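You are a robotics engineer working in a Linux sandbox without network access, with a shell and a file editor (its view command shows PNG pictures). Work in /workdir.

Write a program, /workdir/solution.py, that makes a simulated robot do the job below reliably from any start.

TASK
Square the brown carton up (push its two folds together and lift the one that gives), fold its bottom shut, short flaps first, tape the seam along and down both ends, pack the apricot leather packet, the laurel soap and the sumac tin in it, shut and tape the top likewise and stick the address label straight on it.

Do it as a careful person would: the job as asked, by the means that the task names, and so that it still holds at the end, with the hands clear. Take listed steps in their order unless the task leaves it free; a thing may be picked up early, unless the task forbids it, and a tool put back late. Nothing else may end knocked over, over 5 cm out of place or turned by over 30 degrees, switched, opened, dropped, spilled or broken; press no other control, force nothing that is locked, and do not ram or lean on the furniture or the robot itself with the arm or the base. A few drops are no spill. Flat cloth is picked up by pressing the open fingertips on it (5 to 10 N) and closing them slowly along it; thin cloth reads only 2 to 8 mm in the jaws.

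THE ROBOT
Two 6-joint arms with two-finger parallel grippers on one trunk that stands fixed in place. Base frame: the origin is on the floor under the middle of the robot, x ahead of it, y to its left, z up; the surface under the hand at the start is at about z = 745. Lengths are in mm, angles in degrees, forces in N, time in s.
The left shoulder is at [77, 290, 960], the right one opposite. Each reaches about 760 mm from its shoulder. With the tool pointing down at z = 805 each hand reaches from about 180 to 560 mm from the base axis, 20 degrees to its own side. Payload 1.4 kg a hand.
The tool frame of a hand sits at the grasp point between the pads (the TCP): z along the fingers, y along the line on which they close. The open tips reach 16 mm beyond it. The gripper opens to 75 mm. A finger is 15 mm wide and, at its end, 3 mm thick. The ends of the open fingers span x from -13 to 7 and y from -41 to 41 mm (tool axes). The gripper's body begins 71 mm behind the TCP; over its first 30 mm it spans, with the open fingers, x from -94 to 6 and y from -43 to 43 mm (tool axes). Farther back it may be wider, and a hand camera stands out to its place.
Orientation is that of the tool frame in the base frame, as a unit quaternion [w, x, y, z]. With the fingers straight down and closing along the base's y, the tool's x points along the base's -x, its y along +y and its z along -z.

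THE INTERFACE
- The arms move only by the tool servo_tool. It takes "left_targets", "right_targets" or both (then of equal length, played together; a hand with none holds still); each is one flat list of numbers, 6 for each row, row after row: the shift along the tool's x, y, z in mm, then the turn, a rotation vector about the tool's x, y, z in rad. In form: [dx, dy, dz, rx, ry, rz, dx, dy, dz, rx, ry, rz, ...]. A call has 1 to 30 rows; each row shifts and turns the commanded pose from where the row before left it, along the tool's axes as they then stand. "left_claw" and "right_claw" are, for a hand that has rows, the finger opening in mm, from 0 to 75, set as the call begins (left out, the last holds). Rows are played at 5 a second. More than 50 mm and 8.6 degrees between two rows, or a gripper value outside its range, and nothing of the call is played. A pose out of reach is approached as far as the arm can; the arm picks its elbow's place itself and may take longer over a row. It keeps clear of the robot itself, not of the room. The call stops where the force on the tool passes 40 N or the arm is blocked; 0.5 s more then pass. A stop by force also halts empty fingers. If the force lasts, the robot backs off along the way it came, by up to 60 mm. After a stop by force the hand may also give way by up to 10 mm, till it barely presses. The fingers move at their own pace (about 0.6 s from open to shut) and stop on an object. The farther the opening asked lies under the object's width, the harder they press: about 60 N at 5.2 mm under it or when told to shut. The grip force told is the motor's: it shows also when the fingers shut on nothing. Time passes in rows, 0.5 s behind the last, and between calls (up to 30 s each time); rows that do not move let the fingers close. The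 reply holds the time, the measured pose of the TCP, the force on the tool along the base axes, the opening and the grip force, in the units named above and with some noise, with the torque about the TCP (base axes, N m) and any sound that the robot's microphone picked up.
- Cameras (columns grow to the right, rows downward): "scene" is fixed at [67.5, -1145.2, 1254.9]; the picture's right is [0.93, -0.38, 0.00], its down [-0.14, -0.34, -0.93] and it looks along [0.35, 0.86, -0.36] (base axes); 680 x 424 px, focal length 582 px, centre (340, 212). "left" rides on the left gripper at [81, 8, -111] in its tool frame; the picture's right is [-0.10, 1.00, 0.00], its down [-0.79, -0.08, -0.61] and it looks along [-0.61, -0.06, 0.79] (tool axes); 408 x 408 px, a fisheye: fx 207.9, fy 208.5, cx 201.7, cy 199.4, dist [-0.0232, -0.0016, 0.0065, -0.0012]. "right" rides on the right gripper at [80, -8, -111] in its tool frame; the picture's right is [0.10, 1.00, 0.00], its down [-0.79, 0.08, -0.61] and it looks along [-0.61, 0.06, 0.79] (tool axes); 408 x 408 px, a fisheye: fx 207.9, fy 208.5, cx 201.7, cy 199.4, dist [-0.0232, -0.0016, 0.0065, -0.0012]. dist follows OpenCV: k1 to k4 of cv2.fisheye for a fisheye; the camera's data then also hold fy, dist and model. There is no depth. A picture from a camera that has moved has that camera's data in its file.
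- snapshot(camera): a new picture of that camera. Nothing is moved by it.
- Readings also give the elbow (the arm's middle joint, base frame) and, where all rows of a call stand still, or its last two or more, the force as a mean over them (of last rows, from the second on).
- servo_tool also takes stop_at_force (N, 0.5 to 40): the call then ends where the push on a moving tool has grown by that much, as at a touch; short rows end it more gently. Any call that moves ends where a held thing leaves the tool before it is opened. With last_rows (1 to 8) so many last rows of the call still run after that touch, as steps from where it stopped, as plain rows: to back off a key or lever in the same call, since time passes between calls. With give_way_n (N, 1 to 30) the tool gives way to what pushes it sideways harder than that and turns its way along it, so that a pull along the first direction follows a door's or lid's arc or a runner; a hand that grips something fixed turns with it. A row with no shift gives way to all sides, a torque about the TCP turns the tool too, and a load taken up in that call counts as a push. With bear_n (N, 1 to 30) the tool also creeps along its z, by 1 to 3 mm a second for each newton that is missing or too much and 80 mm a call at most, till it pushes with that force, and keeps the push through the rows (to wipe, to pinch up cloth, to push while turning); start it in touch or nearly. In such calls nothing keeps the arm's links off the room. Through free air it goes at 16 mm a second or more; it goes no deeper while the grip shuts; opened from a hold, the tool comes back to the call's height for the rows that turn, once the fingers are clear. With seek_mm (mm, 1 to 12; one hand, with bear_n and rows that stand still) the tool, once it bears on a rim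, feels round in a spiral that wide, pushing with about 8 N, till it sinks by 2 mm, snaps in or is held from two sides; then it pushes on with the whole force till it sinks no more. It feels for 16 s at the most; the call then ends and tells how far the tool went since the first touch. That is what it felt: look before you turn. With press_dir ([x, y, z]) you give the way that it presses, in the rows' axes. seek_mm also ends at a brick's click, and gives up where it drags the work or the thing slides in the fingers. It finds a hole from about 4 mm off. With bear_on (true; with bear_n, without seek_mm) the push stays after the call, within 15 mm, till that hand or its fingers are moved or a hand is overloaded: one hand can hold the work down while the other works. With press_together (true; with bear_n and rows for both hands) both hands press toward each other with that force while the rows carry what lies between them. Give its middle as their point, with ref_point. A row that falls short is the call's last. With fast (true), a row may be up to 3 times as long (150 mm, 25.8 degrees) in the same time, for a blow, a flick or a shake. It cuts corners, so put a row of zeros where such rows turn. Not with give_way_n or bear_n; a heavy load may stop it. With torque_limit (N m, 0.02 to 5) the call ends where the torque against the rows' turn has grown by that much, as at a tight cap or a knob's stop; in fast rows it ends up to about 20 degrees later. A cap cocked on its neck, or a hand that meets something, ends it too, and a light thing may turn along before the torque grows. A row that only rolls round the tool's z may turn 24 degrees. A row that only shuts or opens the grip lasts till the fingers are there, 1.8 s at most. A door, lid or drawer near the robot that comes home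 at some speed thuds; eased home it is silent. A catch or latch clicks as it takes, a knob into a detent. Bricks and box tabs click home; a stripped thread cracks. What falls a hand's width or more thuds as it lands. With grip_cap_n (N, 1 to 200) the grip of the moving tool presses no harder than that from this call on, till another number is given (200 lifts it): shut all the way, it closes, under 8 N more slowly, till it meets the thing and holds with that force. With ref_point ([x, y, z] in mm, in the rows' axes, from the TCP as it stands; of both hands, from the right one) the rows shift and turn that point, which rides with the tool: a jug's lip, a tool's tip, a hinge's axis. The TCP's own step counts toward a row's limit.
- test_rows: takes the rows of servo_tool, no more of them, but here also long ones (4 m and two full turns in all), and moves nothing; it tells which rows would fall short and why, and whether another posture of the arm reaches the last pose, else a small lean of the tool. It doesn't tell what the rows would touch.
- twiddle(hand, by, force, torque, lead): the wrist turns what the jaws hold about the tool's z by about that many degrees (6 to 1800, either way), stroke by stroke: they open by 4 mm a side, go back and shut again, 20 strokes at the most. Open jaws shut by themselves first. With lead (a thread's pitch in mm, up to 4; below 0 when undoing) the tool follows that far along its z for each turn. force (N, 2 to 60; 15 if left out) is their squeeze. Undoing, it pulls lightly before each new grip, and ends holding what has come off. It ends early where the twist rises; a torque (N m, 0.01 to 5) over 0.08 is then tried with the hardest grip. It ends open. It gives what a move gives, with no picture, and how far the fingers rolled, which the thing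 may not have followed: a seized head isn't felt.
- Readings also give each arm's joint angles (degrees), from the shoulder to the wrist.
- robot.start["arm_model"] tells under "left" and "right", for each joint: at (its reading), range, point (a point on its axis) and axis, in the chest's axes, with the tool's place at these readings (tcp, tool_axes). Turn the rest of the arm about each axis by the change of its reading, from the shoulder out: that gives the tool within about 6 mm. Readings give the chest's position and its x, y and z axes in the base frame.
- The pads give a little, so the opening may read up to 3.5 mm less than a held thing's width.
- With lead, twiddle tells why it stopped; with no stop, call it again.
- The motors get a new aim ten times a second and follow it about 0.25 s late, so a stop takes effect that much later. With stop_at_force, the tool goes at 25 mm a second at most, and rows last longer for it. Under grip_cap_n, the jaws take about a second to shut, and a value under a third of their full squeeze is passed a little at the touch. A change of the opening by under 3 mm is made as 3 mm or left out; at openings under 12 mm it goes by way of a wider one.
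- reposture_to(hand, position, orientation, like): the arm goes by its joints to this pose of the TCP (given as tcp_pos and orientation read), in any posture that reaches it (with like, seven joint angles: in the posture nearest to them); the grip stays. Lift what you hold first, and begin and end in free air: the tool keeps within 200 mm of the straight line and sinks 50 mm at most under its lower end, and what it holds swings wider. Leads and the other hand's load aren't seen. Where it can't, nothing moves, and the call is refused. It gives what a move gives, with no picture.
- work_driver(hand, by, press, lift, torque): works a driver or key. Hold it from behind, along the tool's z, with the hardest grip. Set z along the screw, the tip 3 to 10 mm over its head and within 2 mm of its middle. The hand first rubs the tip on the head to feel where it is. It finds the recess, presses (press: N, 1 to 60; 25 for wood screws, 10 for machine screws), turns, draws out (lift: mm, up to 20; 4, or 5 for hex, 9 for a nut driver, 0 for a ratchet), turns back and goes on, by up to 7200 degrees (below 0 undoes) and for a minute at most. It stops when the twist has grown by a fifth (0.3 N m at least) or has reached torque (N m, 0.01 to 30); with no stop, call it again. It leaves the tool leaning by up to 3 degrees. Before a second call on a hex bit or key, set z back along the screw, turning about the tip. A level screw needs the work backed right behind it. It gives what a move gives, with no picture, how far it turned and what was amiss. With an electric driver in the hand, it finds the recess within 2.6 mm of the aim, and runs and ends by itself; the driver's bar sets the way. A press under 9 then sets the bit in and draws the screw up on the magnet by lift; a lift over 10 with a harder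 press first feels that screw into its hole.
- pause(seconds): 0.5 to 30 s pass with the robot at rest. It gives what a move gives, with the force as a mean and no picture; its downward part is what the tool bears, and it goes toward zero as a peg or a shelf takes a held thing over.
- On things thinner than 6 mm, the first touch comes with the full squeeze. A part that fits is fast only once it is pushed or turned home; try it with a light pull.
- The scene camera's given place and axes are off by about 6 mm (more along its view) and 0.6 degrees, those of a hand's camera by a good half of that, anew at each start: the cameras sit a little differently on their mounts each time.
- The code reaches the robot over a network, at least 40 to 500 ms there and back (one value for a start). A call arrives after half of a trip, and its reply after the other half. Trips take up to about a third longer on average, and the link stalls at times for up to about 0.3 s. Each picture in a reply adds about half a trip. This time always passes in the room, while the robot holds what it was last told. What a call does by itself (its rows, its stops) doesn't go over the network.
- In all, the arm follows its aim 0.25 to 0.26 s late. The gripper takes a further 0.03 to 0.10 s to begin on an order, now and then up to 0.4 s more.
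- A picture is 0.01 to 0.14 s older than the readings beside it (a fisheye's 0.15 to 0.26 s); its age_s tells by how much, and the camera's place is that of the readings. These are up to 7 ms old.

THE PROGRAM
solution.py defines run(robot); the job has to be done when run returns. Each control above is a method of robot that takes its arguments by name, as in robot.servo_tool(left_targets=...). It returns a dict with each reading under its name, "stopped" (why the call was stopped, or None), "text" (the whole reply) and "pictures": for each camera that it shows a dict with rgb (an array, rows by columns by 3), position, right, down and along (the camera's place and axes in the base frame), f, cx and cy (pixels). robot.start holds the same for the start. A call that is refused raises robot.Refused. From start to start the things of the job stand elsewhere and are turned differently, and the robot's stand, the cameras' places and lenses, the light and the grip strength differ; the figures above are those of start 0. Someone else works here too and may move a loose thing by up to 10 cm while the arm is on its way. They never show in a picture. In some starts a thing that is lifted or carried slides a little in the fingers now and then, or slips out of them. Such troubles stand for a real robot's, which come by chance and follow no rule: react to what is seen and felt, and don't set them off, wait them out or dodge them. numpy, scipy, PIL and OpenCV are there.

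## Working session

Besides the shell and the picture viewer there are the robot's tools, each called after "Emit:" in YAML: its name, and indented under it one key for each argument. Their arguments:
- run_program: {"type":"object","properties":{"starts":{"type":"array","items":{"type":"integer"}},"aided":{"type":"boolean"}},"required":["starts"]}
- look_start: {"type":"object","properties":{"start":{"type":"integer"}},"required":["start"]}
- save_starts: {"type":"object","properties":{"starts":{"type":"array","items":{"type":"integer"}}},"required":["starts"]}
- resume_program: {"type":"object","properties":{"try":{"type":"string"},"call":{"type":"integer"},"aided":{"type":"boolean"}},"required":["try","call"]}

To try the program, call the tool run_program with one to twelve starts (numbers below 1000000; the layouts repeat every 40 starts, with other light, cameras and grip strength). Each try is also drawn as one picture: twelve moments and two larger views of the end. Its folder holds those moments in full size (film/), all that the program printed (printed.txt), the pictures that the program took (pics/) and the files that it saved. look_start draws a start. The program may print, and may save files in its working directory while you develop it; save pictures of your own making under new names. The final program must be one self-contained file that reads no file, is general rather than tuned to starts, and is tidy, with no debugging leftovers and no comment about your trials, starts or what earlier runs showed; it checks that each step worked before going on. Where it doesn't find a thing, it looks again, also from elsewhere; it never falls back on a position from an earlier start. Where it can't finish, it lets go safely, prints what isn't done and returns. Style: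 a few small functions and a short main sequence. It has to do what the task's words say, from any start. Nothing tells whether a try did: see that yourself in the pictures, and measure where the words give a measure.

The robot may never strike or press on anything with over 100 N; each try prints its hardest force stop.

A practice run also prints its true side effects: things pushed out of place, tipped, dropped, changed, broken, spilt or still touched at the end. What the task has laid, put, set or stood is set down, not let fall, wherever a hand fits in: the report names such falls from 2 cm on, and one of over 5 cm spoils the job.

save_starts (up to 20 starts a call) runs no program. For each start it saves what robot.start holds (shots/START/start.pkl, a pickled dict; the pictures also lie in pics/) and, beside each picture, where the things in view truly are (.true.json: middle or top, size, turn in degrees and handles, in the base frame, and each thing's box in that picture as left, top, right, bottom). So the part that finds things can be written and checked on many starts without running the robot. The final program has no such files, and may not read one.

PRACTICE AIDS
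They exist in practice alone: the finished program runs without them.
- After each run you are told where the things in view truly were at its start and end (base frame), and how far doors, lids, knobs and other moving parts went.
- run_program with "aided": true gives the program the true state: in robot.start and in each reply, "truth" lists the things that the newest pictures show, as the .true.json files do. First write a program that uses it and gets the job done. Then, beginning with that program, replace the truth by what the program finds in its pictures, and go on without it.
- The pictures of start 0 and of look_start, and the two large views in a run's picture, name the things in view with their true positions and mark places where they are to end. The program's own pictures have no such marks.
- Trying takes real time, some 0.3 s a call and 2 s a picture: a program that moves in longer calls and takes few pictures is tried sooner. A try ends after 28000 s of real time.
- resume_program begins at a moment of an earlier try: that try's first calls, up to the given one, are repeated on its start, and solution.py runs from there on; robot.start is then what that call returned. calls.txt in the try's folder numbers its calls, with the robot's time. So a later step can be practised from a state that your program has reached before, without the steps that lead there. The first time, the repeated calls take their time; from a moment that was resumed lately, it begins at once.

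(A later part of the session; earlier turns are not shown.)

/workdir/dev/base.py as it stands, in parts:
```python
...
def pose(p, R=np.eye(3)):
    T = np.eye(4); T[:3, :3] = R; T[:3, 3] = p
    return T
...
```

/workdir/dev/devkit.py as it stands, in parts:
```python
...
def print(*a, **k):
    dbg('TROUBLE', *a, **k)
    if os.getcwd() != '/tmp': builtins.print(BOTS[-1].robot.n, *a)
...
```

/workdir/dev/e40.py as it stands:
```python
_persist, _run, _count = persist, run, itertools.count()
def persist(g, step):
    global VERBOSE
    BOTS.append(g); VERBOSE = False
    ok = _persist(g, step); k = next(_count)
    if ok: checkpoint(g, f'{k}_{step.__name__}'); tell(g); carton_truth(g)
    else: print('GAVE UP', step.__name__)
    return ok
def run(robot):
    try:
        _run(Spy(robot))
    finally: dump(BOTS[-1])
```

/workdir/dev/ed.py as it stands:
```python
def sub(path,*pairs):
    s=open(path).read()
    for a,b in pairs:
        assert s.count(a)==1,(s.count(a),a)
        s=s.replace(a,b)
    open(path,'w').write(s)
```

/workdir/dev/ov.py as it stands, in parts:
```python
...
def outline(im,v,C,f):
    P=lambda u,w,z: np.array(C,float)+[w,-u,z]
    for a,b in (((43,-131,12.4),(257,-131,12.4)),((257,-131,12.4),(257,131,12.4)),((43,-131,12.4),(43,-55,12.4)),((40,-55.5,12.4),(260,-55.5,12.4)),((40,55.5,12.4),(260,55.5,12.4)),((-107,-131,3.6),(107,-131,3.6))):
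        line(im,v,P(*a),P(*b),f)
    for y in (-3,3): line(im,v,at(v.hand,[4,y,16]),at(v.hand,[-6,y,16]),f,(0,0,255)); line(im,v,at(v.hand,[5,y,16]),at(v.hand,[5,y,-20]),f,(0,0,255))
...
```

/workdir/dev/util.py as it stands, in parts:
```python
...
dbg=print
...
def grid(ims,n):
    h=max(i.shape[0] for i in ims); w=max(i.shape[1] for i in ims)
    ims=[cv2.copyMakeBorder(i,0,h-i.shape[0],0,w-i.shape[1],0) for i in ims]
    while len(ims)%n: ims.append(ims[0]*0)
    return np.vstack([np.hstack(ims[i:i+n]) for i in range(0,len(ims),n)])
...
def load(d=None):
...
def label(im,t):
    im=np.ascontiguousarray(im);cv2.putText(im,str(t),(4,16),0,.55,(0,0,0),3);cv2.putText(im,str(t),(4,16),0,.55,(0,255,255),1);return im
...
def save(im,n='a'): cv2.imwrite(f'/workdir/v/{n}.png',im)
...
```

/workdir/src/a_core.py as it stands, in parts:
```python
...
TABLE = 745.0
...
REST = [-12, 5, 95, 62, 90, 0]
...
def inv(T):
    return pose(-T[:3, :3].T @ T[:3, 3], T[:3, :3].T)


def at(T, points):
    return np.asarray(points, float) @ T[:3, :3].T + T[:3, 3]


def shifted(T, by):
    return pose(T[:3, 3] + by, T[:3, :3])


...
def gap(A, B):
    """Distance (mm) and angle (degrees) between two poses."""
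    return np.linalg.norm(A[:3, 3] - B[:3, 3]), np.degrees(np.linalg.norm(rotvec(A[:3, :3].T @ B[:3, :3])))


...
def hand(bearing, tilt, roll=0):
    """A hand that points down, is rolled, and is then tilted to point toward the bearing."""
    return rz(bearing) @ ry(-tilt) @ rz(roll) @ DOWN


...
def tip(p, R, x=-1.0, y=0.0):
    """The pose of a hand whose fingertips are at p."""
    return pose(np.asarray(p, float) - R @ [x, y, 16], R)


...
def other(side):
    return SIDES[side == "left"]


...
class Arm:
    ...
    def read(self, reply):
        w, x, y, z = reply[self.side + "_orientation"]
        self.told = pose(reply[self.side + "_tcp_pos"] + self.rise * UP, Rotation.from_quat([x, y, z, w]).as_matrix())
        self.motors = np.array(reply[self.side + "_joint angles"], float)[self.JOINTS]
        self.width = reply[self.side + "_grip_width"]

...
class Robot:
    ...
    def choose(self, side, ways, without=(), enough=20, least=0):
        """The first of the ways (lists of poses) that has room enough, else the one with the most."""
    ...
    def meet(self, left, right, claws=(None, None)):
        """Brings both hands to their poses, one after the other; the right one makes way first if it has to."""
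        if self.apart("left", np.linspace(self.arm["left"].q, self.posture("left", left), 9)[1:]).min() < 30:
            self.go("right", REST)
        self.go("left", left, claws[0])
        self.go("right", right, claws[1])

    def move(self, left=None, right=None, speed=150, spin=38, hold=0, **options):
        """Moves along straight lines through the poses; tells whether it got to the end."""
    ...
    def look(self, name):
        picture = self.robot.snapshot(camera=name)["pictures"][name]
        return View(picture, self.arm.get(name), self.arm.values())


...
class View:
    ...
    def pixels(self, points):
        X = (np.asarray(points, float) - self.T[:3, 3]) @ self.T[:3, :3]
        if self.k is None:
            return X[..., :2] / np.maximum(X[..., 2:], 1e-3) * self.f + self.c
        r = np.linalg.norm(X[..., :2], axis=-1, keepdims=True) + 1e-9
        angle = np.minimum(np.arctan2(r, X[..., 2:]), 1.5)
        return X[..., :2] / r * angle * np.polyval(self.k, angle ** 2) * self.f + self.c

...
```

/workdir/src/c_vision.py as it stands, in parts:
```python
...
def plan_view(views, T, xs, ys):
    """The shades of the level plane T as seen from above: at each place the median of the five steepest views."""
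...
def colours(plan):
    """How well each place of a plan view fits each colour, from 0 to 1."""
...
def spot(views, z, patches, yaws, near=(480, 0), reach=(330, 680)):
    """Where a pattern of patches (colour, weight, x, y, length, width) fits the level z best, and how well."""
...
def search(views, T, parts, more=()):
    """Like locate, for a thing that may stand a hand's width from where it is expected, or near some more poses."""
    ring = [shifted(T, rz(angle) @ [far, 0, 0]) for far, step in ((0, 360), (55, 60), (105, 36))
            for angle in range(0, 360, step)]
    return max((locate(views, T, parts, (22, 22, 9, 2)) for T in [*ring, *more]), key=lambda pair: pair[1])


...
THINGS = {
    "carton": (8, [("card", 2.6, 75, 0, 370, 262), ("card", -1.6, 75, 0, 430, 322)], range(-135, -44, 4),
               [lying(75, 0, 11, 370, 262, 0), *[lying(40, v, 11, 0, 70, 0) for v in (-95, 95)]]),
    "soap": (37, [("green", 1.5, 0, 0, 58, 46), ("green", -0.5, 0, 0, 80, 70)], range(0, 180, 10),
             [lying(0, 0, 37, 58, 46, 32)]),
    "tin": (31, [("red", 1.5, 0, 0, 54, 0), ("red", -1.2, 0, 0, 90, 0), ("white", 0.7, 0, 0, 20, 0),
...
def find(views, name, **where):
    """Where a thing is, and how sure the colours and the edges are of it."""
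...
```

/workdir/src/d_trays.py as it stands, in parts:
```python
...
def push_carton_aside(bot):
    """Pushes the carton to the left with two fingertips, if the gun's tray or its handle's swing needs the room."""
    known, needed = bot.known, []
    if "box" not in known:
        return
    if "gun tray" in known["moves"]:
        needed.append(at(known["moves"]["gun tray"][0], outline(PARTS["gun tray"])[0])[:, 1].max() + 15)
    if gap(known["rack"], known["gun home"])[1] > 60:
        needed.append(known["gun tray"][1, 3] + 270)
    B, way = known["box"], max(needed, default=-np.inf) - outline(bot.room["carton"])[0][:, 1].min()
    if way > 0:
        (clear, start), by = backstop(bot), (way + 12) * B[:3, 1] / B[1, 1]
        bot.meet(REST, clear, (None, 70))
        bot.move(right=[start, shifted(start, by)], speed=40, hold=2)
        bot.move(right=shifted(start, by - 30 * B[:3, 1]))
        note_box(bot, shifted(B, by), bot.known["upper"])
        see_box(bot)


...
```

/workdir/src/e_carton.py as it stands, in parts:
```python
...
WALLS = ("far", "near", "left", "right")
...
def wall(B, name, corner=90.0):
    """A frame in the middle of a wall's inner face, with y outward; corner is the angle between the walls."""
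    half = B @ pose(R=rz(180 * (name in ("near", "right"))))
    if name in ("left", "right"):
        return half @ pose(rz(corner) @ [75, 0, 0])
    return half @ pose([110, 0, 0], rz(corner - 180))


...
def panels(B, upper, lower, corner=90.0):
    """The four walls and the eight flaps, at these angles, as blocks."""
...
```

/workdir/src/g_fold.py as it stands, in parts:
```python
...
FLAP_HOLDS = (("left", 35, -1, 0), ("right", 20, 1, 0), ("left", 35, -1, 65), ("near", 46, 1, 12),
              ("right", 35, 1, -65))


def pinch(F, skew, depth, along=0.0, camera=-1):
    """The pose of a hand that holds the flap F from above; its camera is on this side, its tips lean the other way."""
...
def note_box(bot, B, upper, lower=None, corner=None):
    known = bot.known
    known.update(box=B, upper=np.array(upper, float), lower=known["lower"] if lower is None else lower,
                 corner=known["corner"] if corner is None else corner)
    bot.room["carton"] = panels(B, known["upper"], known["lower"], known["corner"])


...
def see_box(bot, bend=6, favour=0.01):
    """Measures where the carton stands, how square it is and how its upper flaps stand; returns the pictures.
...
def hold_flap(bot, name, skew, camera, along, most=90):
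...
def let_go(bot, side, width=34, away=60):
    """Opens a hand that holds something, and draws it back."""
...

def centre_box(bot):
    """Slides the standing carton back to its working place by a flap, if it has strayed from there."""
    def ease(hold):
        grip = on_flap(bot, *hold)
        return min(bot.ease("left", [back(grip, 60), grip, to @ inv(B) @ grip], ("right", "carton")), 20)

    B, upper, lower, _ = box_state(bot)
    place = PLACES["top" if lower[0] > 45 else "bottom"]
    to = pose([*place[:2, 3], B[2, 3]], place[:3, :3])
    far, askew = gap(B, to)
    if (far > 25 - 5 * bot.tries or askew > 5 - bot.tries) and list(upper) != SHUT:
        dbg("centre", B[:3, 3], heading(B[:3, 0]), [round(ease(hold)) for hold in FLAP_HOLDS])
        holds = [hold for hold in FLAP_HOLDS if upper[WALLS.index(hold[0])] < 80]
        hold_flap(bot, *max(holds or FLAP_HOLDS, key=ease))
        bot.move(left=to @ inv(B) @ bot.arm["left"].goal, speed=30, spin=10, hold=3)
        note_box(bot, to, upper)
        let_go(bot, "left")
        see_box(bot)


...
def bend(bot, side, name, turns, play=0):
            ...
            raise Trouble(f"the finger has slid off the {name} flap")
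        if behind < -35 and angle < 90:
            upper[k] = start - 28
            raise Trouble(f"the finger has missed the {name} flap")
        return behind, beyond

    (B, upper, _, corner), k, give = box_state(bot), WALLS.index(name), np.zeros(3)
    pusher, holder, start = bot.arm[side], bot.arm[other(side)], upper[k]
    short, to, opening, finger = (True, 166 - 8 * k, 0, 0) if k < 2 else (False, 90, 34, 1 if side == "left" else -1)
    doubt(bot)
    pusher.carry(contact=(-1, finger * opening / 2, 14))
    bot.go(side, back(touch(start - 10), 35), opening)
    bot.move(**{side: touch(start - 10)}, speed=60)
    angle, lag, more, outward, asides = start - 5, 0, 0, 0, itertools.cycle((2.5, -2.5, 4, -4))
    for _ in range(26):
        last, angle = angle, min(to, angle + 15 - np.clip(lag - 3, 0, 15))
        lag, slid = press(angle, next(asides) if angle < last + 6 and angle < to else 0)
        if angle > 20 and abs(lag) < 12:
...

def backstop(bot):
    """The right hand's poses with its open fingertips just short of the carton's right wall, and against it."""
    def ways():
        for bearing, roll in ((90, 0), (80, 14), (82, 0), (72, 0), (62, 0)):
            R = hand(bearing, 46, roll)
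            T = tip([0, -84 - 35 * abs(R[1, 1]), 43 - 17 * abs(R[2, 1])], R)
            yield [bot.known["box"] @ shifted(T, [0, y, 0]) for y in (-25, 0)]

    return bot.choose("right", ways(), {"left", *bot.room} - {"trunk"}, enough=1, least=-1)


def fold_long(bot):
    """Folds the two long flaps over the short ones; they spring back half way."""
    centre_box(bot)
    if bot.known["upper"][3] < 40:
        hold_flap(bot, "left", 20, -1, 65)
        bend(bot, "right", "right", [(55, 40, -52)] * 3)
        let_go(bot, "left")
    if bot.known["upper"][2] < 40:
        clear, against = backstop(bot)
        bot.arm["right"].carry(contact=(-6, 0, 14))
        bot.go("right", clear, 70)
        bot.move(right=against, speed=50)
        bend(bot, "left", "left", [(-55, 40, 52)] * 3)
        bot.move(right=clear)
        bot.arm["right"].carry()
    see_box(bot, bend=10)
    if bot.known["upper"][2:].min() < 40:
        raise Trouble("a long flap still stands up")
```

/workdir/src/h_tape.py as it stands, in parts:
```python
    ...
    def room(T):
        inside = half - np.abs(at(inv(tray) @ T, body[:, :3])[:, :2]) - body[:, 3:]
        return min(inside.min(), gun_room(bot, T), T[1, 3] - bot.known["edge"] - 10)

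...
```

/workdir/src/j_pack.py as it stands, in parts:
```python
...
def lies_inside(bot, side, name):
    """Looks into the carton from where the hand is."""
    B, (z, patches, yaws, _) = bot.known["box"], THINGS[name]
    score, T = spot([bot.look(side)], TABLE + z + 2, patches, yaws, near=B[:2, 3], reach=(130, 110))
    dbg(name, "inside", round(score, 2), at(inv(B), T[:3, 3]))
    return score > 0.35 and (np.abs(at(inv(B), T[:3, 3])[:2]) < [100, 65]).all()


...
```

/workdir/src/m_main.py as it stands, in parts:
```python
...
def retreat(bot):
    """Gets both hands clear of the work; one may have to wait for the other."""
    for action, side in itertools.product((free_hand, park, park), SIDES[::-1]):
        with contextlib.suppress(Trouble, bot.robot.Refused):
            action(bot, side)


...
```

```bash
cd /workdir && cat src/e_carton.py src/f_square.py src/i_turn.py; sed -n 290,330p src/a_core.py
```

```text
# ---------------------------------------------------------------- the carton's shape

# The carton's frame lies in its middle: x along the long walls, z toward the end that is worked on.
WALLS = ("far", "near", "left", "right")
BOARD = 3.6
SHUT = [90] * 4
FINGERS = np.array([(x, k * y, z) for z in np.linspace(16, -58, 16) for k in (-1, 1)
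                    for thick in [np.interp(z, [-58, -30, -10, 16], [22, 15, 5, 3])]
                    for x, y in ((5, 0), (z - 22, 0), (5, thick), (z - 22, min(thick, 6)), (max(z - 22, -25), thick))])


def wall(B, name, corner=90.0):
    """A frame in the middle of a wall's inner face, with y outward; corner is the angle between the walls."""
    half = B @ pose(R=rz(180 * (name in ("near", "right"))))
    if name in ("left", "right"):
        return half @ pose(rz(corner) @ [75, 0, 0])
    return half @ pose([110, 0, 0], rz(corner - 180))


def flap(B, name, angle, corner=90.0, end=1):
    """A frame on a flap's outer face at its hinge, with y outward and z along the flap; 90 degrees is shut."""
    hinge = 55.5 if name in ("left", "right") else 52
    return wall(B, name, corner) @ pose(R=ry(90 - 90 * end)) @ pose([0, 0, hinge], rx(angle)) @ pose([0, BOARD, 0])


def panels(B, upper, lower, corner=90.0):
    """The four walls and the eight flaps, at these angles, as blocks."""
    sizes = (150, 150, 220, 220)
    parts = [block(wall(B, name, corner) @ pose([0, BOARD / 2, 0]), size + 4, BOARD, 111 if size > 200 else 104)
             for name, size in zip(WALLS, sizes)]
    return parts + [block(flap(B, name, angle, corner, end) @ pose([0, -BOARD / 2, 37.5]), size - 6, BOARD, 75)
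                    for end, angles in ((1, upper), (-1, lower)) for name, size, angle in zip(WALLS, sizes, angles)]


def faces(B, upper, lower, corner):
    """The carton as it looks: a taped end shows no seam between its long flaps, but the tape's edges."""
    parts = panels(B, upper, lower, corner)
    for k, end, angles in ((6, 1, upper), (10, -1, lower)):
        if list(angles) == SHUT:
            lid = B @ pose(R=ry(90 - 90 * end)) @ pose([0, 0, 55.5 + BOARD / 2])
            parts[k:k + 2] = block(lid, 214, 150, BOARD), block(lid, 226, 48, BOARD)
    return parts


def tube(C, corner):
    """The frame of a carton that lies on its front wall, whose frame is C."""
    return C @ pose([0, 0, BOARD], rx(90)) @ pose(rz(corner) @ [75, 0, 0])


def touching(F, R, radius, along=0.0, finger=0, opening=0.0):
    """The pose in which one finger (or both, when shut) rests on the flap F with its tip this far from the hinge."""
    points = (FINGERS[finger * FINGERS[:, 1] >= 0] - [-1, 0, 16]) @ (F[:3, :3].T @ R).T
    return tip(at(F, [along, -points[points[:, 2] + radius < 77, 1].min(), radius]), R, y=finger * opening / 2)


# ---------------------------------------------------------------- squaring the carton up

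def facing(C, bearing, tilt, roll=0):
    """A hand's orientation, with its bearing counted from the way the lying carton's top points."""
    return C[:3, :3] @ hand(90 + bearing, tilt, roll)


def at_edge(C, tilt, v, z, opening=28):
    """The right hand with its lower fingertip at the near edge of the flat carton C."""
    R = facing(C, np.clip(-70 - heading(C[:3, 0]), 0, 15), tilt, -90)
    return tip(at(C, [115, v, z]), R, y=-np.sign(R[2, 1]) * (opening / 2 + 1.5))


def at_flap(C, dip, radius, corner, bent=None):
    """The right hand on the upper long flap, when that is bent up and the walls have opened to the corner angle."""
    p = [-35, -55.5, 9] + rx(bent or -dip) @ [0, -radius, 0] + ry(-corner) @ [150, 0, 0]
    return tip(at(C, p), C[:3, :3] @ rx(-dip) @ rz(25) @ hand(90, 90, -90))


def on_flat(C, z):
    """The left hand on the middle of the flat carton."""
    p = at(C, [52, 13, z])
    return tip(p, facing(C, -25, max(25, tilt_for("left", p))))


def at_left_fold(C, u, z, lean, v=0):
    return tip(at(C, [u, v, z]), C[:3, :3] @ ry(-lean) @ hand(90, 10))


def on_left_wall(C, corner, height):
    u, _, z = [-110, 0, BOARD] + ry(-corner) @ [15, 0, BOARD + height]
    return at_left_fold(C, u, z, 14, -40)


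def at_right_fold(C, corner, lean, slide=0.0):
    edge = [110 + slide + BOARD * np.sin(np.radians(corner)), 5, BOARD + 2] + ry(-corner) @ [150, 0, 0]
    tilt = np.interp(lean, [12, 40], [max(15, tilt_for("right", at(C, [265, 0, 0]))), 32])
    R = C[:3, :3] @ ry(-lean) @ hand(90, tilt)
    return pose(at(C, edge) - R @ [-1, 4.5, -2], R)


def over_right_fold(C, corner):
    return shifted(at_right_fold(C, corner, 10, 14), 30 * UP)


def see_flat(bot):
    C = bot.known["carton"]
    views = [peek(bot, side, at(C, [u, -20, 0]), 300) for side, u in zip(SIDES, (-30, 190))]
    C, score, quality = find(views, "carton", near=C[:2, 3], reach=(330, 400))
    dbg("flat", C[:2, 3], heading(C[:3, 0]).round(), round(score, 2), round(quality, 2))
    if score < 0.8 or quality < 0.35:
        raise Trouble("the flat carton is not to be seen")
    return note(bot, "carton", C)


def handiness(bot, C):
    """The least room that the flat carton and the hands that open it would have at C."""
    poses = {"left": [on_flat(C, 50), at_left_fold(C, -126, 0, 5), on_left_wall(C, 2, 0)],
             "right": [at_edge(C, 44, -145, 0), at_edge(C, 44, -145, 32), at_flap(C, 48, 98, 2, -29),
                       at_flap(C, 48, 40, 48), at_right_fold(C, 13, 10, 14), over_right_fold(C, 15),
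                       at_right_fold(C, 148, 40, 135)]}
    rim = at(C, outline(THINGS["carton"][3][:1])[0])
    return min(bot.spaces(rim, ("table", "carton")).min() + 4,
               *[bot.ease(side, [T], ("table", "carton", other(side))) for side in SIDES for T in poses[side]])


def roomy_place(bot, C):
    """The place near C where the flat carton can best be opened."""
    def worth(T):
        return min(handiness(bot, T), 20) - np.dot(gap(C, T), (0.02, 0.05))

    rng, best = np.random.default_rng(0), pose([465, C[1, 3], TABLE], rz(-82))
    most = worth(best)
    for scale in np.geomspace(40, 4, 300):
        T = moved(best, rng.normal(0, scale * np.array([0.6, 1, 0.25, 0])))
        most, best = max((most, best), (worth(T), T), key=lambda pair: pair[0])
    dbg("roomy", best[:2, 3], heading(best[:3, 0]).round(), round(handiness(bot, best)), "now", round(handiness(bot, C)))
    return best


def slide_flat(bot, C, to):
    """Presses on the flat carton with both hands and slides it."""
    def hands(T, z):
        places = zip(SIDES, at(T, [[-30, 0, z], [190, 0, z]]), at(C, [[-30, 0, z], [190, 0, z]]))
        return {side: tip(p, hand(bot.arm[side].bearing(first) / 2, max(15, tilt_for(side, p))), x=4)
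                for side, p, first in places}

    bot.meet(**hands(C, 50), claws=(50, 50))
    bot.move(**hands(C, 11), speed=60)
    bot.move(**hands(C, 11), left_push=-4 * UP, right_push=-4 * UP, hold=1)
    ways = {side: hands(to, 0)[side][:3, 3] - T[:3, 3] for side, T in hands(C, 0).items()}
    drag = {side + "_push": 1.6 * way / max(np.linalg.norm(way), 15) - 4 * UP for side, way in ways.items()}
    bot.move(**hands(blend(C, to, 0.15), 11), **drag, speed=30)
    beyond = shifted(to, 12 * unit(sum(ways.values())))
    bot.move(**hands(beyond, 11), speed=40, hold=2)
    bot.move(**hands(beyond, 11), left_push=0 * UP, right_push=0 * UP, hold=1)
    bot.move(**hands(beyond, 60), left_claw=0, right_claw=0)
    note(bot, "carton", to)


def lay_out(bot):
    """Slides the flat carton to where both hands can work on it."""
    bot.meet(REST, REST, (0, 0))
    C = see_flat(bot)
    to = roomy_place(bot, C)
    for _ in range(4):
        now = handiness(bot, C)
        if now > min(handiness(bot, to) - 5, 10) or now > 1 and gap(C, to)[0] < 15:
            break
        slide_flat(bot, C, to)
        C = see_flat(bot)
    return C


def easiest(bot, angles, poses):
    """The first of the angles at which the right hand gets through its poses with ease, else the best."""
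    return max(angles, key=lambda angle: min(bot.ease("right", poses(angle), ("table", "carton", "left")), 6))


def hook_flap(bot):
    """Hooks a finger under the upper long flap where it overhangs, pinches it and bends it up."""
    def bent(angle):
        _, v, height = rx(-angle) @ [0, -68, 0]
        return at_edge(C, min(tilt, 90 - angle), v - 55.5, z + 6 + height, 4)

    C, right = lay_out(bot), bot.arm["right"]
    tilt = easiest(bot, (48, 44, 40, 36), lambda tilt: [at_edge(C, tilt, -143, z) for z in (32, -2)])
    edge = functools.partial(at_edge, C, tilt)
    bot.meet(on_flat(C, 50), edge(-143, 32), (50, 28))
    bot.move(left=on_flat(C, 22), right=edge(-143, 12))
    bot.move(left=on_flat(C, 9), right=edge(-143, -2), speed=30)
    bot.move(left=on_flat(C, 9), right=edge(-143, -2), left_push=-20 * UP, right_push=-2 * UP, hold=2)
    z = right.true()[2, 3] - edge(-143, 0)[2, 3]
    bot.move(right=edge(-144, z + 3), right_push=0 * UP, speed=20)
    bot.move(right=edge(-126, z + 2.5), speed=20)
    bot.move(right=edge(-123, z + 7), right_push=6 * C[:3, 1], speed=10)
    bot.move(right=edge(-123, z + 12, 4), right_claw=0, right_push=4 * C[:3, 1] + 2 * UP, speed=15, hold=3)
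    dbg("tilt", tilt, "z", z, "width", right.width)
    for angle in (15, 30, 45, 60):
        if 2 < right.width < 8.5:
            bot.move(right=bent(angle), right_push=5 * C[:3, :3] @ rx(-angle) @ UP, speed=15)
    caught = 2 < right.width < 8.5
    snap(bot, "bent")
    bot.move(right=bent(32 if caught else 3), right_push=0 * UP, speed=40)
    bot.grip("right", 20)
    bot.move(left=on_flat(C, 50), right=back(right.goal, 35), left_push=0 * UP, speed=60)
    if not caught:
        raise Trouble("the fingers do not get under the flap")
    bot.known.update(corner=2, bent=-29)


def lift_wall(bot):
    """Lifts the upper wall by its bent flap while the left hand rides on the left wall, so that the folds give."""
    C, start, bent = (bot.known[key] for key in ("carton", "corner", "bent"))
    if start > 7:
        return
    dip = easiest(bot, (44, 48, 52, 56), lambda dip: [at_flap(C, dip, 98, start, bent), at_flap(C, dip, 40, 46)])
    left, right = functools.partial(on_left_wall, C), functools.partial(at_flap, C, dip)
    bot.meet(left(start, 35), right(98, start, bent), (0, 36))
    bot.move(left=left(start, 0), right=right(58, start, bent), speed=40)
    bot.move(left=left(start, -2), right=right(40, start), left_push=-8 * UP, speed=30)
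    if bot.grip("right", 0, 5) > 1.5:
        for corner in (15, 30, 46):
            normal = C[:3, :3] @ ry(-corner) @ UP
            bot.move(left=left(corner, -2), right=right(40, corner), left_push=-8 * normal, right_push=3.5 * normal,
                     speed=30)
        snap(bot, "lifted")
    bot.move(left=left(18, 0), right=right(40, 18), left_push=0 * UP, right_push=0 * UP, speed=40)
    bot.grip("right", 30)
    bot.move(left=left(18, 50), right=back(bot.arm["right"].goal, 50), speed=60)
    note_tube(bot, C, 10)
    see_tube(bot)
    if bot.known["corner"] <= 7:
        raise Trouble("the carton stays flat")


def tube_parts(C, corner, bent):
    return panels(tube(C, corner), (0, 0, bent, 0), (0, 0, 0, 0), corner)


def note_tube(bot, C, corner, bent=None):
    bot.known.update(carton=C, corner=corner, bent=bent or bot.known["bent"])
    bot.room["carton"] = tube_parts(C, corner, bot.known["bent"])


def see_tube(bot, spread=8):
    """Measures where the carton lies on its front wall, how far it is open and how far its flap is bent."""
    def measure(C, corner):
        def state(x):
            return moved(C, x), min(corner + x[4], 94), bent + x[5]

        x, quality = fit(views, lambda x: tube_parts(*state(x)), (spread, spread, spread / 2, 2, spread / 2, 8))
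        return quality, *state(x * [1, 1, 1, 0, 1, 1])

    C, corner, bent = (bot.known[key] for key in ("carton", "corner", "bent"))
    views = [peek(bot, side, at(tube(C, corner), [u, 0, 90]), 300) for side, u in zip(SIDES, (-60, 60))]
    best = measure(C, corner)
    for guess, enough in ((corner, 0.43), (10, 0.36), (30, 0.36), (55, 0.36), (90, 0.36)):
        if best[0] < enough:
            found = measure(search(views, C, tube_parts(np.eye(4), guess, bent))[0], guess)
            best = max(best, found, key=lambda result: result[0])
    if best[0] < 0.3:
        raise Trouble("the carton is not to be seen")
    note_tube(bot, *best[1:])


def push_folds(bot):
    """Pushes the two folds together and lifts the right one over, far enough for the walls to stay square."""
    lift_wall(bot)
    C, start, arm = bot.known["carton"], bot.known["corner"], bot.arm["left"]
    left, right = functools.partial(at_left_fold, C), functools.partial(at_right_fold, C)
    if start > 81:
        return
    bot.meet(left(-126, 40, 5), over_right_fold(C, start), (0, 0))
    arm.carry(contact=(-1, 0, 16))
    bot.move(left=left(-124, -4, 5), right=right(start, 10, 12), left_push=-UP, speed=40, hold=2)
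    floor = at(inv(C) @ arm.true(), arm.contact)[2]
    dbg("floor", floor)
    bot.move(left=left(-114, floor, 5), right=right(start, 10), left_push=0 * UP, speed=20)
    for corner, force, z, lean, over, slide in (
            (start + 2, 7, 0, 5, 10, 0), (22, 9, 0, 5, 12, 0), (40, 7, 1, 5, 18, 0),
            (62, 5.3, 9, 12, 28, 0), (76, 5, 12, 24, 33, 65), (92, 4.7, 12, 35, 38, 135)):
        if corner > start:
            push = force * C[:3, :3] @ unit(ry(-corner) @ [150, 0, 0] + [220, 0, 0])
            down = (z > 5) * force / np.tan(np.radians(corner))
            bot.move(left=left(slide - 113, floor + z, lean), right=right(corner, over, slide),
                     left_push=push * [1, 1, 0] - down * UP, right_push=-push, speed=40)
            note_tube(bot, C @ pose([slide, 0, 0]), max(start, 0.6 * corner))
    bot.move(left=left(slide - 113, floor + z, 35), right=right(96, 40, slide), left_push=0 * UP,
             right_push=-3.5 * C[:3, 0] - 8 * UP, speed=10)
    bot.move(left=[left(slide - 150, 50, 35), left(slide - 270, 190, 25)])
    arm.carry()
    for corner, side, down in ((110, 1.8, 8), (130, 1, 7), (148, 0, 6)):
        bot.move(right=right(corner, 40, slide), right_push=-side * C[:3, 0] - down * UP, speed=40, hold=2)
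    bot.robot.pause(seconds=4)
    snap(bot, "over")
    bot.move(right=[right(corner, 40, slide) for corner in (130, 110, 90)], right_push=0 * UP, speed=60)
    bot.move(right=shifted(right(90, 30, slide + 30), 30 * UP))
    note_tube(bot, C @ pose([slide - 30, 7, 0]), 92)
    see_tube(bot, 12)
    if bot.known["corner"] <= 81:
        raise Trouble("the carton is not square")


# ---------------------------------------------------------------- turning the carton over

def tumbling(bot, to, angle, s, lift):
    """The carton's pose part of the way to a place, while it tips forward, this far above the table."""
    B, known = bot.known["box"], bot.known
    swing = wrap(heading(to[:3, 1]) - heading(B[:3, 1]))
    T = pose(B[:3, 3] + s * (to[:3, 3] - B[:3, 3]), rz(s * swing) @ B[:3, :3] @ ry(s * angle))
    lowest = outline(panels(T, known["upper"], known["lower"], known["corner"]))[0][:, 2].min()
    return shifted(T, (TABLE + lift - lowest) * UP)


def tipped(T, edge, angle):
    """The pose T tipped back by the angle about a crosswise edge."""
    return T @ pose(edge, ry(-angle)) @ pose(-np.array(edge))


def lay_on_end(bot):
    """Takes the carton between a pad of each hand, near an upper corner, and lets it turn onto its far end."""
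    def hands(steps, out=0):
        ways = {side: [] for side in SIDES}
        sides = ("left", 1, (-45, -15, -22)), ("right", -1, (-55, 3, 14))
        for (T, angle), (side, sign, rolls) in itertools.product(steps, sides):
            R = rz(heading(T[:3, 1]) - 90) @ ry(np.interp(angle, [0, 60, 90], rolls)) @ hand(-90 * sign, 45, 90 * sign)
            ways[side].append(tip(at(T, [-92, (78.6 + out) * sign, 31]), R, y=-33.5 * np.sign(R[2, 1])))
        return ways

    def sinking(*angles):
        return hands([(tipped(end, edge, angle), 90 - angle) for angle in angles])

    def squeeze(T, force, down=0):
        return dict(left_push=-force * T[:3, 1] - down * UP, right_push=force * T[:3, 1] - down * UP)

    if bot.known["lower"][0] > 45:
        return
    B, end, edge = bot.known["box"], pose([484, -48, TABLE + 113.6], rz(-15) @ ry(90)), [113.6, 0, -130.5]
    start = {side: way[0] for side, way in hands([(B, 0)], 18).items()}
    for side, arm in bot.arm.items():
        arm.carry(contact=(-1, -33.5 * np.sign(start[side][2, 1]), 16))
    bot.meet(**start, claws=(67, 67))
    bot.move(**hands([(B, 0)]), speed=30)
    bot.move(**hands([(B, 0)]), **squeeze(B, 8), hold=3)
    tips = [at(arm.true(), arm.contact) for arm in bot.arm.values()]
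    dbg("span", at(inv(B), tips))
    if abs((tips[0] - tips[1]) @ B[:3, 1] - 157) > 15:
        raise Trouble("the carton is not between the hands")
    way = [(tumbling(bot, tipped(end, edge, 30), 60, s, 10), 60 * s) for s in np.linspace(0, 1, 7)[1:]]
    doubt(bot)
    note_box(bot, end @ pose([0, 0, -18], ry(180)), [0] * 4, SHUT, 180 - bot.known["corner"])
    bot.move(**hands(way[:3]), **squeeze(way[2][0], 8, -0.4), speed=50, spin=20)
    bot.move(**hands(way[3:]), **squeeze(end, 8, -0.4), speed=50, spin=20, hold=2)
    snap(bot, "up")
    bot.move(**sinking(30, 22, 15), **squeeze(end, 7), speed=40)
    bot.move(**sinking(7, 0), **squeeze(end, 6, 1), speed=40, hold=2)
    bot.move(**hands([(end, 90)]), **squeeze(end, 0), hold=3)
    bot.move(**hands([(end, 90)], 18), speed=40)
    for arm in bot.arm.values():
        arm.carry()
    see_box(bot)
    if bot.known["lower"][0] < 45:
        raise Trouble("the carton has not turned")


def set_upright(bot):
    """Takes the carton by a top flap and sets it on its bottom; for the last part it turns in a loose grip."""
    def holding(T, skew):
        return pinch(flap(T, "left", bot.known["upper"][2], bot.known["corner"]), skew, 41, 20)

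    def tip_to(angle):
        return tipped(place, [-113.6, 0, -59.3], angle)

    B, place = bot.known["box"], PLACES["top"]
    if B[2, 2] > 0.5:
        return
    ready = back(holding(B, -12), 48)
    way = bot.choose("left", ([shifted(ready, z * UP) for z in np.linspace(top, 0, 5)] for top in (200, 100, 0)),
                     ("right",), enough=12, least=-10)
    bot.meet(way[0], REST, (40, None))
    bot.move(left=way, speed=80, hold=1)
    bot.move(left=holding(B, -12), speed=50, hold=1)
    if bot.grip("left", 0, 6, grip_cap_n=30) < 1.5:
        raise Trouble("the flap is not between the fingers")
    bot.arm["left"].carry("carton", 0.8, at(inv(holding(B, -12)), B[:3, 3]))
    way = [holding(tumbling(bot, tip_to(32), 58, s, 20), -12) for s in np.linspace(0, 1, 6)]
    doubt(bot)
    note_box(bot, place, bot.known["upper"])
    bot.move(left=way, speed=80, spin=25)
    snap(bot, "tipped")
    bot.move(left=holding(tip_to(32), -12), speed=30)
    bot.arm["left"].carry()
    bot.move(left=[holding(tip_to(angle), 20 - angle) for angle in (32, 24, 16)], left_push=-UP, speed=30, grip_cap_n=4)
    bot.move(left=[holding(tip_to(angle), 20 - angle) for angle in (8, 0)], left_push=-2 * UP, speed=30, hold=2)
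    bot.move(left=holding(place, 20), left_push=0 * UP, grip_cap_n=200, left_claw=34, hold=3)
    bot.move(left=back(holding(place, 20), 60))
    see_box(bot)
    if bot.known["box"][2, 2] < 0.5:
        raise Trouble("the carton does not stand upright")
class Robot:
    """Moves the hands through true poses."""

    def __init__(self, robot):
        self.robot = robot
        self.arm = {side: Arm(robot.start, side) for side in SIDES}
        self.known, self.heard, self.tries = {"maybe": [], "packed": []}, "", 0
        self.room = {"table": [block(pose([600, 0, TABLE - 100]), 1000, 2000, 200)],
                     "trunk": [block(pose([0, 0, 785]), 330, 1000, 200)]}

    def spaces(self, points, without=()):
        """The distance of each point from the nearest thing in the room."""
        T, half = map(np.array, zip(*[b for name, parts in self.room.items() if name not in without for b in parts]))
        out = np.abs((points.reshape(-1, 3) - T[:, None, :3, 3]) @ T[:, :3, :3]) - half[:, None]
        apart = np.linalg.norm(np.maximum(out, 0), axis=-1) + np.minimum(out.max(-1), 0)
        return apart.min(0).reshape(points.shape[:-1])

    def apart(self, side, q):
        """For each posture, the least room between this arm and the other."""
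        (centres, radii), arm = self.arm[side].hull(q), self.arm[other(side)]
        others, widths = arm.hull(arm.q)
        return (np.linalg.norm(centres[:, :, None] - others[0], axis=-1) - radii[:, None] - widths).min((1, 2)) - 5

    def clearance(self, side, q, without=()):
        """For each posture, the least room between this arm and the things or the other arm."""
        centres, radii = self.arm[side].balls(q)
        room = (self.spaces(centres, without) - radii).min(1)
        return room if other(side) in without else np.minimum(room, self.apart(side, q))

    def ease(self, side, poses, without=()):
        """How well the hand gets through the poses: its least room in mm, less where joints near their limits."""
        arm, rows = self.arm[side], []
        for T in poses:
            q, miss = arm.ik(T, rows[-1]) if rows else arm.reach(T)
            if miss > 3:
                return -40 - miss
            rows.append(q)
        low, high = arm.limits()
        low[2] = 14
        return min(self.clearance(side, np.array(rows), without).min(), 3 * np.minimum(rows - low, high - rows).min())
```

```bash
cd /workdir/dev && cat troubles.py; python3 troubles.py | cut -c1-210 | tail -50
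```

```text
from util import *
import collections
C=collections.Counter()
for p in sorted(glob.glob('/workdir/runs/09[0134]_*')+glob.glob('/workdir/runs/08[89]_*')):
    if not os.path.exists(p+'/dev.txt'): continue
    T=open(p+'/dev.txt').read().split('\n'); ck=''
    for i,l in enumerate(T):
        if l.startswith('checkpoint'): ck=l.split()[1]
        if l.startswith('centre'):
            nx=[x for x in T[i+1:i+4] if x.startswith('box') or 'TROUBLE' in x][:1]
            print(p.split('/')[-1].replace('_start',' '),ck,re.sub(r'(\.\d)\d+',r'\1',l[7:]),nx[0][:60] if nx else '')
        if 'TROUBLE' in l and 'Done.' not in l and 'Not done' not in l and '088' not in p: C[l[l.find('TROUBLE')+8:][:70],p.split('/')[-1].replace('_start',':')]+=1
D=collections.defaultdict(list)
for (a,b),n in C.items(): D[a].append(b+(f'x{n}' if n>1 else ''))
for a in sorted(D): print(a,*D[a])
093 1017 6_stand_up [277.2  42.3 880.2] 12.8 [20, -57, 20, 20, -52] TROUBLE fold_short: the left flap is not between the fingers
093 1022 12_pack [466.7 -56.6 799.5] 17.2 [20, -81, 20, 20, -77] box [0.481]
093 1022 12_pack [461.4 -62.9 799.6] 15.1 [20, -82, 20, 20, -81] box [0.475, 0.472]
094 43 7_fold_short [ 435.4 -117.4  875.8] 6.1 [-150, 20, -133, -257, 20] TROUBLE fold_long: the right flap is not between the fingers
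094 43 7_fold_short [ 454.8 -147.1  875.4] 9.0 [-98, 20, -100, -95, 20] TROUBLE fold_long: the right flap is not between the fingers
094 43 7_fold_short [ 465.5 -172.   874.1] 8.1 [-107, 20, -116, -113, 20] box [0.25, 0.412]
GAVE UP fold_long 094:43
GAVE UP fold_short 089:181 093:1017 093:1022
GAVE UP pack 090:128 094:1022
GAVE UP push_carton_aside 089:181 094:1051
GAVE UP rack_gun 094:1077
GAVE UP return_gun 089:181 089:83 094:1051 094:1077
GAVE UP return_trays 090:221
GAVE UP tape 089:83 094:1051
fold_long: the finger has slid off the left flap 094:43
fold_long: the left flap does not fold 089:181
fold_long: the right flap is not between the fingers 094:43x2
fold_long: the right hand has no room to work 094:43
fold_short: the far flap does not fold 090:169x2 093:1022x4
fold_short: the left flap is not between the fingers 093:1017x2
fold_short: the left hand cannot reach [376. -37. 968.] 089:181x2
fold_short: the left hand cannot reach [377. -37. 968.] 089:181
fold_short: the near flap is not between the fingers 089:181 093:1017x2
hook_flap: the fingers do not get under the flap 093:1039
hook_flap: what the right hand held has slipped out 093:1013
lay_on_end: the left hand was stopped on its way 093:1014 093:1016 093:1035 093:1039
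make_room: the label tray's rim is not between the fingers 090:221x2
pack: the left hand cannot reach [443. -86. 995.] 090:86
pack: the left hand has no room to work 090:128x3
pack: the packet is not to be seen 094:1022x4
pack: the soap is not to be seen 089:68 090:128
push_carton_aside: the carton is not to be seen 094:1051x4
push_carton_aside: the right hand cannot reach [ 471. -203.  853.] 089:181
push_carton_aside: the right hand cannot reach [ 471. -204.  854.] 089:181x3
rack_gun: the gun is not to be seen 094:1077x4
rack_gun: the tape gun's handle is not between the fingers 090:171
rack_gun: what the right hand held has slipped out 094:181
return_gun: the carton is not to be seen 094:1051x3
return_gun: the gun is not to be seen 094:1051 094:1077x4
return_gun: the right hand has no room to work 089:181x4 089:83x4
return_trays: the label tray's rim is not between the fingers 090:221x4 094:181
tape: a hand has met something 089:72x2
tape: no tape is laid on the far end 089:70
tape: row 1 steps farther than a row can; nothing moved 089:72
tape: the carton is not to be seen 094:1051x3
tape: the right hand has no room to work 089:83x4
tape: what the right hand held has slipped out 094:1051
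the soap is no longer between the fingers 090:128
the soap is not between the fingers 089:68
what the right hand held has slipped out 089:83x2 093:1016 093:1035
```

```bash
cd /workdir/dev && python3 - <<'E'
from ed import sub
sub('../src/j_pack.py',('''    """Looks into the carton from where the hand is."""
    B, (z, patches, yaws, _) = bot.known["box"], THINGS[name]
    score, T = spot([bot.look(side)], TABLE + z + 2, patches, yaws, near=B[:2, 3], reach=(130, 110))
    dbg(name, "inside", round(score, 2), at(inv(B), T[:3, 3]))
    return score > 0.35 and (np.abs(at(inv(B), T[:3, 3])[:2]) < [100, 65]).all()
''','''    """Looks into the carton from where the hand is, and tells whether the item's colour covers some of its floor."""
    z, ((colour, *_), *_), *_ = THINGS[name]
    level = bot.known["box"] @ pose([0, 0, z - 57])
    floor = colours(plan_view([bot.look(side)], level, range(-108, 109, 2), range(-72, 73, 2)))[colour]
    dbg(name, "inside", 4 * np.count_nonzero(floor > 0.9))
    return 4 * np.count_nonzero(floor > 0.9) > 500
'''))
sub('../src/g_fold.py',('''        holds = [hold for hold in FLAP_HOLDS if upper[WALLS.index(hold[0])] < 80]
        hold_flap(bot, *max(holds or FLAP_HOLDS, key=ease))
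        bot.move(left=to @ inv(B) @ bot.arm["left"].goal, speed=30, spin=10, hold=3)
        note_box(bot, to, upper)
        let_go(bot, "left")
        see_box(bot)
''','''        holds = [hold for hold in FLAP_HOLDS if upper[WALLS.index(hold[0])] < 25 and ease(hold) > -20]
        if holds:
            hold_flap(bot, *max(holds, key=ease))
            bot.move(left=to @ inv(B) @ bot.arm["left"].goal, speed=30, spin=10, hold=3)
            note_box(bot, to, upper)
            let_go(bot, "left")
            see_box(bot)
        elif to[1, 3] - B[1, 3] > 15:
            shove_box(bot, to[1, 3] - B[1, 3])
'''),('''def centre_box(bot):
    """Slides the standing carton back to its working place by a flap, if it has strayed from there."""
''','''def backstop(bot):
    """The right hand's poses with its open fingertips just short of the carton's right wall, and against it."""
    def ways():
        for bearing, roll in ((90, 0), (80, 14), (82, 0), (72, 0), (62, 0)):
            R = hand(bearing, 46, roll)
            T = tip([0, -84 - 35 * abs(R[1, 1]), 43 - 17 * abs(R[2, 1])], R)
            yield [bot.known["box"] @ shifted(T, [0, y, 0]) for y in (-25, 0)]

    return bot.choose("right", ways(), {"left", *bot.room} - {"trunk"}, enough=1, least=-1)


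def shove_box(bot, way):
    """Pushes the standing carton this far to the left with two fingertips."""
    B = bot.known["box"]
    (clear, start), by = backstop(bot), way * B[:3, 1] / B[1, 1]
    bot.meet(REST, clear, (None, 70))
    bot.move(right=[start, shifted(start, by)], speed=40, hold=2)
    bot.move(right=shifted(start, by - 30 * B[:3, 1]))
    note_box(bot, shifted(B, by), bot.known["upper"])
    see_box(bot)


def centre_box(bot):
    """Slides the standing carton back to its working place, by a flap that still stands up or else by its wall."""
'''),('''def backstop(bot):
    """The right hand's poses with its open fingertips just short of the carton's right wall, and against it."""
    def ways():
        for bearing, roll in ((90, 0), (80, 14), (82, 0), (72, 0), (62, 0)):
            R = hand(bearing, 46, roll)
            T = tip([0, -84 - 35 * abs(R[1, 1]), 43 - 17 * abs(R[2, 1])], R)
            yield [bot.known["box"] @ shifted(T, [0, y, 0]) for y in (-25, 0)]

    return bot.choose("right", ways(), {"left", *bot.room} - {"trunk"}, enough=1, least=-1)


def fold_long''','def fold_long'),
('''    short, to, opening, finger = (True, 166 - 8 * k, 0, 0) if k < 2 else (False, 90, 34, 1 if side == "left" else -1)
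''','''    short, (to, opening, finger) = k < 2, FOLDS[name]
'''),
('''              ("right", 35, 1, -65))
''','''              ("right", 35, 1, -65))
# For each flap: how far it is bent, the pushing hand's opening, and which of its fingers pushes.
FOLDS = {"far": (166, 0, 0), "near": (158, 0, 0), "left": (90, 70, 1), "right": (90, 50, -1)}
'''))
sub('../src/d_trays.py',('''    """Pushes the carton to the left with two fingertips, if the gun's tray or its handle's swing needs the room."""''','''    """Pushes the carton to the left if the gun's tray or its handle's swing needs the room."""'''),
('''    B, way = known["box"], max(needed, default=-np.inf) - outline(bot.room["carton"])[0][:, 1].min()
    if way > 0:
        (clear, start), by = backstop(bot), (way + 12) * B[:3, 1] / B[1, 1]
        bot.meet(REST, clear, (None, 70))
        bot.move(right=[start, shifted(start, by)], speed=40, hold=2)
        bot.move(right=shifted(start, by - 30 * B[:3, 1]))
        note_box(bot, shifted(B, by), bot.known["upper"])
        see_box(bot)
''','''    way = max(needed, default=-np.inf) - outline(bot.room["carton"])[0][:, 1].min()
    if way > 0:
        shove_box(bot, way + 12)
'''))
sub('../src/m_main.py',('''    """Gets both hands clear of the work; one may have to wait for the other."""
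''','''    """Gets both hands clear of the carton, in whichever state it may be; one hand may have to wait for the other."""
    for state in bot.known["maybe"]:
        bot.room["carton"] += panels(*state)
'''))
E
cat > s46.py <<'E'
from util import *
import time
for run in sorted(glob.glob('/workdir/runs/094_*')):
    V,arms,L=load(run)
    ck=pickle.load(open(glob.glob(run+'/ck_1_make*')[0],'rb')); K=ck['known']
    t=open(run+'/dev.txt').read()
    n=int(re.search(r'checkpoint 1_make_room\D+(\d+)',t)[1])
    vs=[v for v in V if v.arm and v.n>n][:2]
    out=[]
    for name in ('soap','tin'):
        t0=time.time()
        T,sc,q=find(vs,name,near=K[name][:2,3],reach=(150,150))
        out.append('%s d%.0f s%.2f q%.2f %.1fs'%(name,gap(T,K[name])[0],sc,q,time.time()-t0))
    print(run[-4:],[v.n for v in vs],*out)
E
grep -m3 checkpoint ../runs/094_start1077/dev.txt; ./mk.sh dev/e40.py 2>&1 | tail -2; cat mk.sh
```

```text
checkpoint 0_survey at call 36
checkpoint 1_make_room at call 63
checkpoint 3_put_gun at call 191
#!/bin/bash
# mk.sh exp.py : solution.py = src + devkit + experiment
cd /workdir; cat src/[a-y]_*.py dev/devkit.py dev/all.py "$@" > solution.py
```

```bash
cd /workdir/dev && python3 s46.py
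```

```text
1017 [46, 48] soap d2 s1.17 q0.66 0.3s tin d15 s1.04 q0.36 0.1s
1022 [46, 48] soap d2 s1.20 q0.68 0.3s tin d29 s0.95 q0.38 0.1s
1023 [66, 68] soap d4 s1.14 q0.69 0.2s tin d6 s1.19 q0.61 0.2s
1041 [66, 68] soap d6 s1.17 q0.68 0.3s tin d5 s0.97 q0.59 0.1s
1049 [65, 67] soap d6 s1.17 q0.70 0.3s tin d16 s1.12 q0.67 0.1s
1051 [68, 70] soap d7 s1.17 q0.68 0.3s tin d4 s1.22 q0.63 0.1s
1066 [67, 69] soap d3 s1.23 q0.67 0.3s tin d5 s1.09 q0.57 0.1s
1073 [66, 68] soap d4 s1.20 q0.55 0.3s tin d5 s1.15 q0.62 0.1s
1077 [67, 69] soap d7 s1.18 q0.67 0.2s tin d124 s0.78 q0.30 0.1s
t181 [105, 107] soap d3 s1.20 q0.67 0.3s tin d3 s0.85 q0.69 0.1s
rt43 [46, 48] soap d2 s1.19 q0.65 0.3s tin d5 s1.20 q0.61 0.1s
rt65 [46, 48] soap d1 s1.20 q0.62 0.3s tin d4 s1.10 q0.54 0.1s
```

```bash
cd /workdir/dev && cat util.py | head -60; cat > s47.py <<'E'
from util import *
ims=[]
for s in (1077,1022,1017):
    run='/workdir/runs/094_start%d'%s
    V,arms,L=load(run)
    ck=pickle.load(open(glob.glob(run+'/ck_1_make*')[0],'rb')); K=ck['known']
    n=int(re.search(r'checkpoint 1_make_room\D+(\d+)',open(run+'/dev.txt').read())[1])
    vs=[v for v in V if v.arm and v.n>n][:2]
    T,sc,q=find(vs,'tin',near=K['tin'][:2,3],reach=(150,150))
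    print(s,K['tin'][:3,3].round(),T[:3,3].round())
    for v in vs:
        im=v.rgb.copy()
        for P,c in ((K['tin'],(0,255,0)),(T,(0,0,255))):
            cv2.circle(im,v.pixels(P[:3,3]+[0,0,31]).astype(int).tolist(),6,c,2)
        ims.append(label(im,f'{s} {v.n}'))
save(grid(ims,3))
E
python3 s47.py
```

```text
import sys,json,glob,os
for _f in sorted(glob.glob('/workdir/src/[a-y]_*.py')): exec(compile(open(_f).read(),_f,'exec'))
import pickle,traceback
dbg=print
np.set_printoptions(precision=1, suppress=True, linewidth=200)
def start(st): return pickle.load(open(f'/workdir/shots/{st%40}/start.pkl','rb'))
def truth(st):
    T={}
    for c in ('scene','left','right'):
        for t in json.load(open(f'/workdir/shots/{st%40}/pics/000_{c}.true.json'))['things']: T[t['name']]=t
    return T
def line(im,v,A,B,f=1,col=(0,255,0)):
    uv=(v.pixels(np.linspace(A,B,20))+.5)*f-.5
    cv2.polylines(im,[np.round(np.clip(uv,-5000,5000)*16).astype(np.int32)],False,col,1,cv2.LINE_AA,4)
def big(v,f): return cv2.resize(v.rgb[:,:,::-1],None,fx=f,fy=f,interpolation=cv2.INTER_CUBIC if f>=1 else cv2.INTER_AREA)
def grid(ims,n):
    h=max(i.shape[0] for i in ims); w=max(i.shape[1] for i in ims)
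    ims=[cv2.copyMakeBorder(i,0,h-i.shape[0],0,w-i.shape[1],0) for i in ims]
    while len(ims)%n: ims.append(ims[0]*0)
    return np.vstack([np.hstack(ims[i:i+n]) for i in range(0,len(ims),n)])
def lastrun(k=-1): return sorted(glob.glob('/workdir/runs/*_start*'),key=lambda s:(int(s.split('/')[-1].split('_')[0]),os.path.getmtime(s)))[k]
def fix_arm(a):
    a.twist = np.zeros((6, 4, 4)); a.twist[:, :3, :3] = np.cross(np.eye(3), a.axis[:, None]); a.twist[:, :3, 3] = np.cross(a.point, a.axis)
    a.load = getattr(a, 'load', []); a.rise = getattr(a, 'rise', 0.); a.tint = getattr(a, 'tint', np.array([.24, .36, 4.58]))
def fakebot(st=14):
    return Robot(type('S',(),dict(start=start(st))))
def load(d=None):
    d=d or lastrun()
    if not d.startswith('/'): d=sorted(glob.glob('/workdir/runs/'+d+'*'))[0]
    L=pickle.load(open(d+'/log.pkl','rb'));arms={}
    for s in SIDES: arms[s]=Arm.__new__(Arm);arms[s].__dict__.update(L['arms'][s]);fix_arm(arms[s])
    V=[]
    for x in L['views']:
        v=View.__new__(View);v.__dict__.update(x);v.arm=arms.get(x['arm']);v.balls=getattr(v,'balls',[]);v.covered=getattr(v,'covered',[]);V.append(v)
    return V,arms,L['log']
def label(im,t):
    im=np.ascontiguousarray(im);cv2.putText(im,str(t),(4,16),0,.55,(0,0,0),3);cv2.putText(im,str(t),(4,16),0,.55,(0,255,255),1);return im
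def ortho(v,B,x0,x1,y0,y1,z,res=.5,step=20):
    X,Y=np.meshgrid(np.arange(x0,x1,res),np.arange(y1,y0,-res))
    im=cv2.remap(np.ascontiguousarray(v.rgb[:,:,::-1]),v.pixels(at(B,np.dstack([X,Y,X*0+z]))).astype(np.float32),None,cv2.INTER_CUBIC)
    for x in range(int(np.ceil(x0/step))*step,x1,step):
        for y in range(int(np.ceil(y0/step))*step,y1,step): cv2.circle(im,(int((x-x0)/res),int((y1-y)/res)),2 if x%100==0 and y%100==0 else 1,(255,255,0),-1)
        cv2.putText(im,str(x),(int((x-x0)/res)-10,10),0,.35,(255,255,255))
    for y in range(int(np.ceil(y0/step))*step,y1,step): cv2.putText(im,str(y),(0,int((y1-y)/res)+4),0,.35,(255,255,255))
    return im
def save(im,n='a'): cv2.imwrite(f'/workdir/v/{n}.png',im)
def sheet(d=None,n=4,crop=(100,60,560,424),f=.8,sel=None,name='a'):
    V,_,_=load(d);ims=[]
    for v in (V if sel is None else V[sel]):
        if v.arm is None: im=v.rgb[crop[1]:crop[3],crop[0]:crop[2],::-1]
        else: im=v.rgb[:crop[3]-crop[1],:,::-1]
        ims.append(label(cv2.resize(im,None,fx=f,fy=f,interpolation=cv2.INTER_AREA if f<1 else cv2.INTER_CUBIC),f"{v.n} {getattr(v,'tag','')}"))
    save(grid(ims,n),name)
def mosaic(V,x0,x1,y0,y1,z,res=1.,step=50):
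    X,Y=np.meshgrid(np.arange(x0,x1,res),np.arange(y1,y0,-res)); st=[]
    for v in V:
        if v.arm is None: continue
        uv=v.pixels(np.dstack([X,Y,X*0+z])).astype(np.float32)
        im=cv2.remap(v.rgb,uv,None,cv2.INTER_CUBIC).astype(np.float32); im[cv2.remap(v.clear(),uv,None,cv2.INTER_NEAREST)==0]=np.nan; st.append(im)
    import warnings; warnings.simplefilter('ignore')
1077 [ 422. -388.  745.] [ 439. -264.  747.]
1022 [ 466. -356.  745.] [ 494. -361.  749.]
1017 [ 451. -352.  745.] [ 459. -365.  741.]
```

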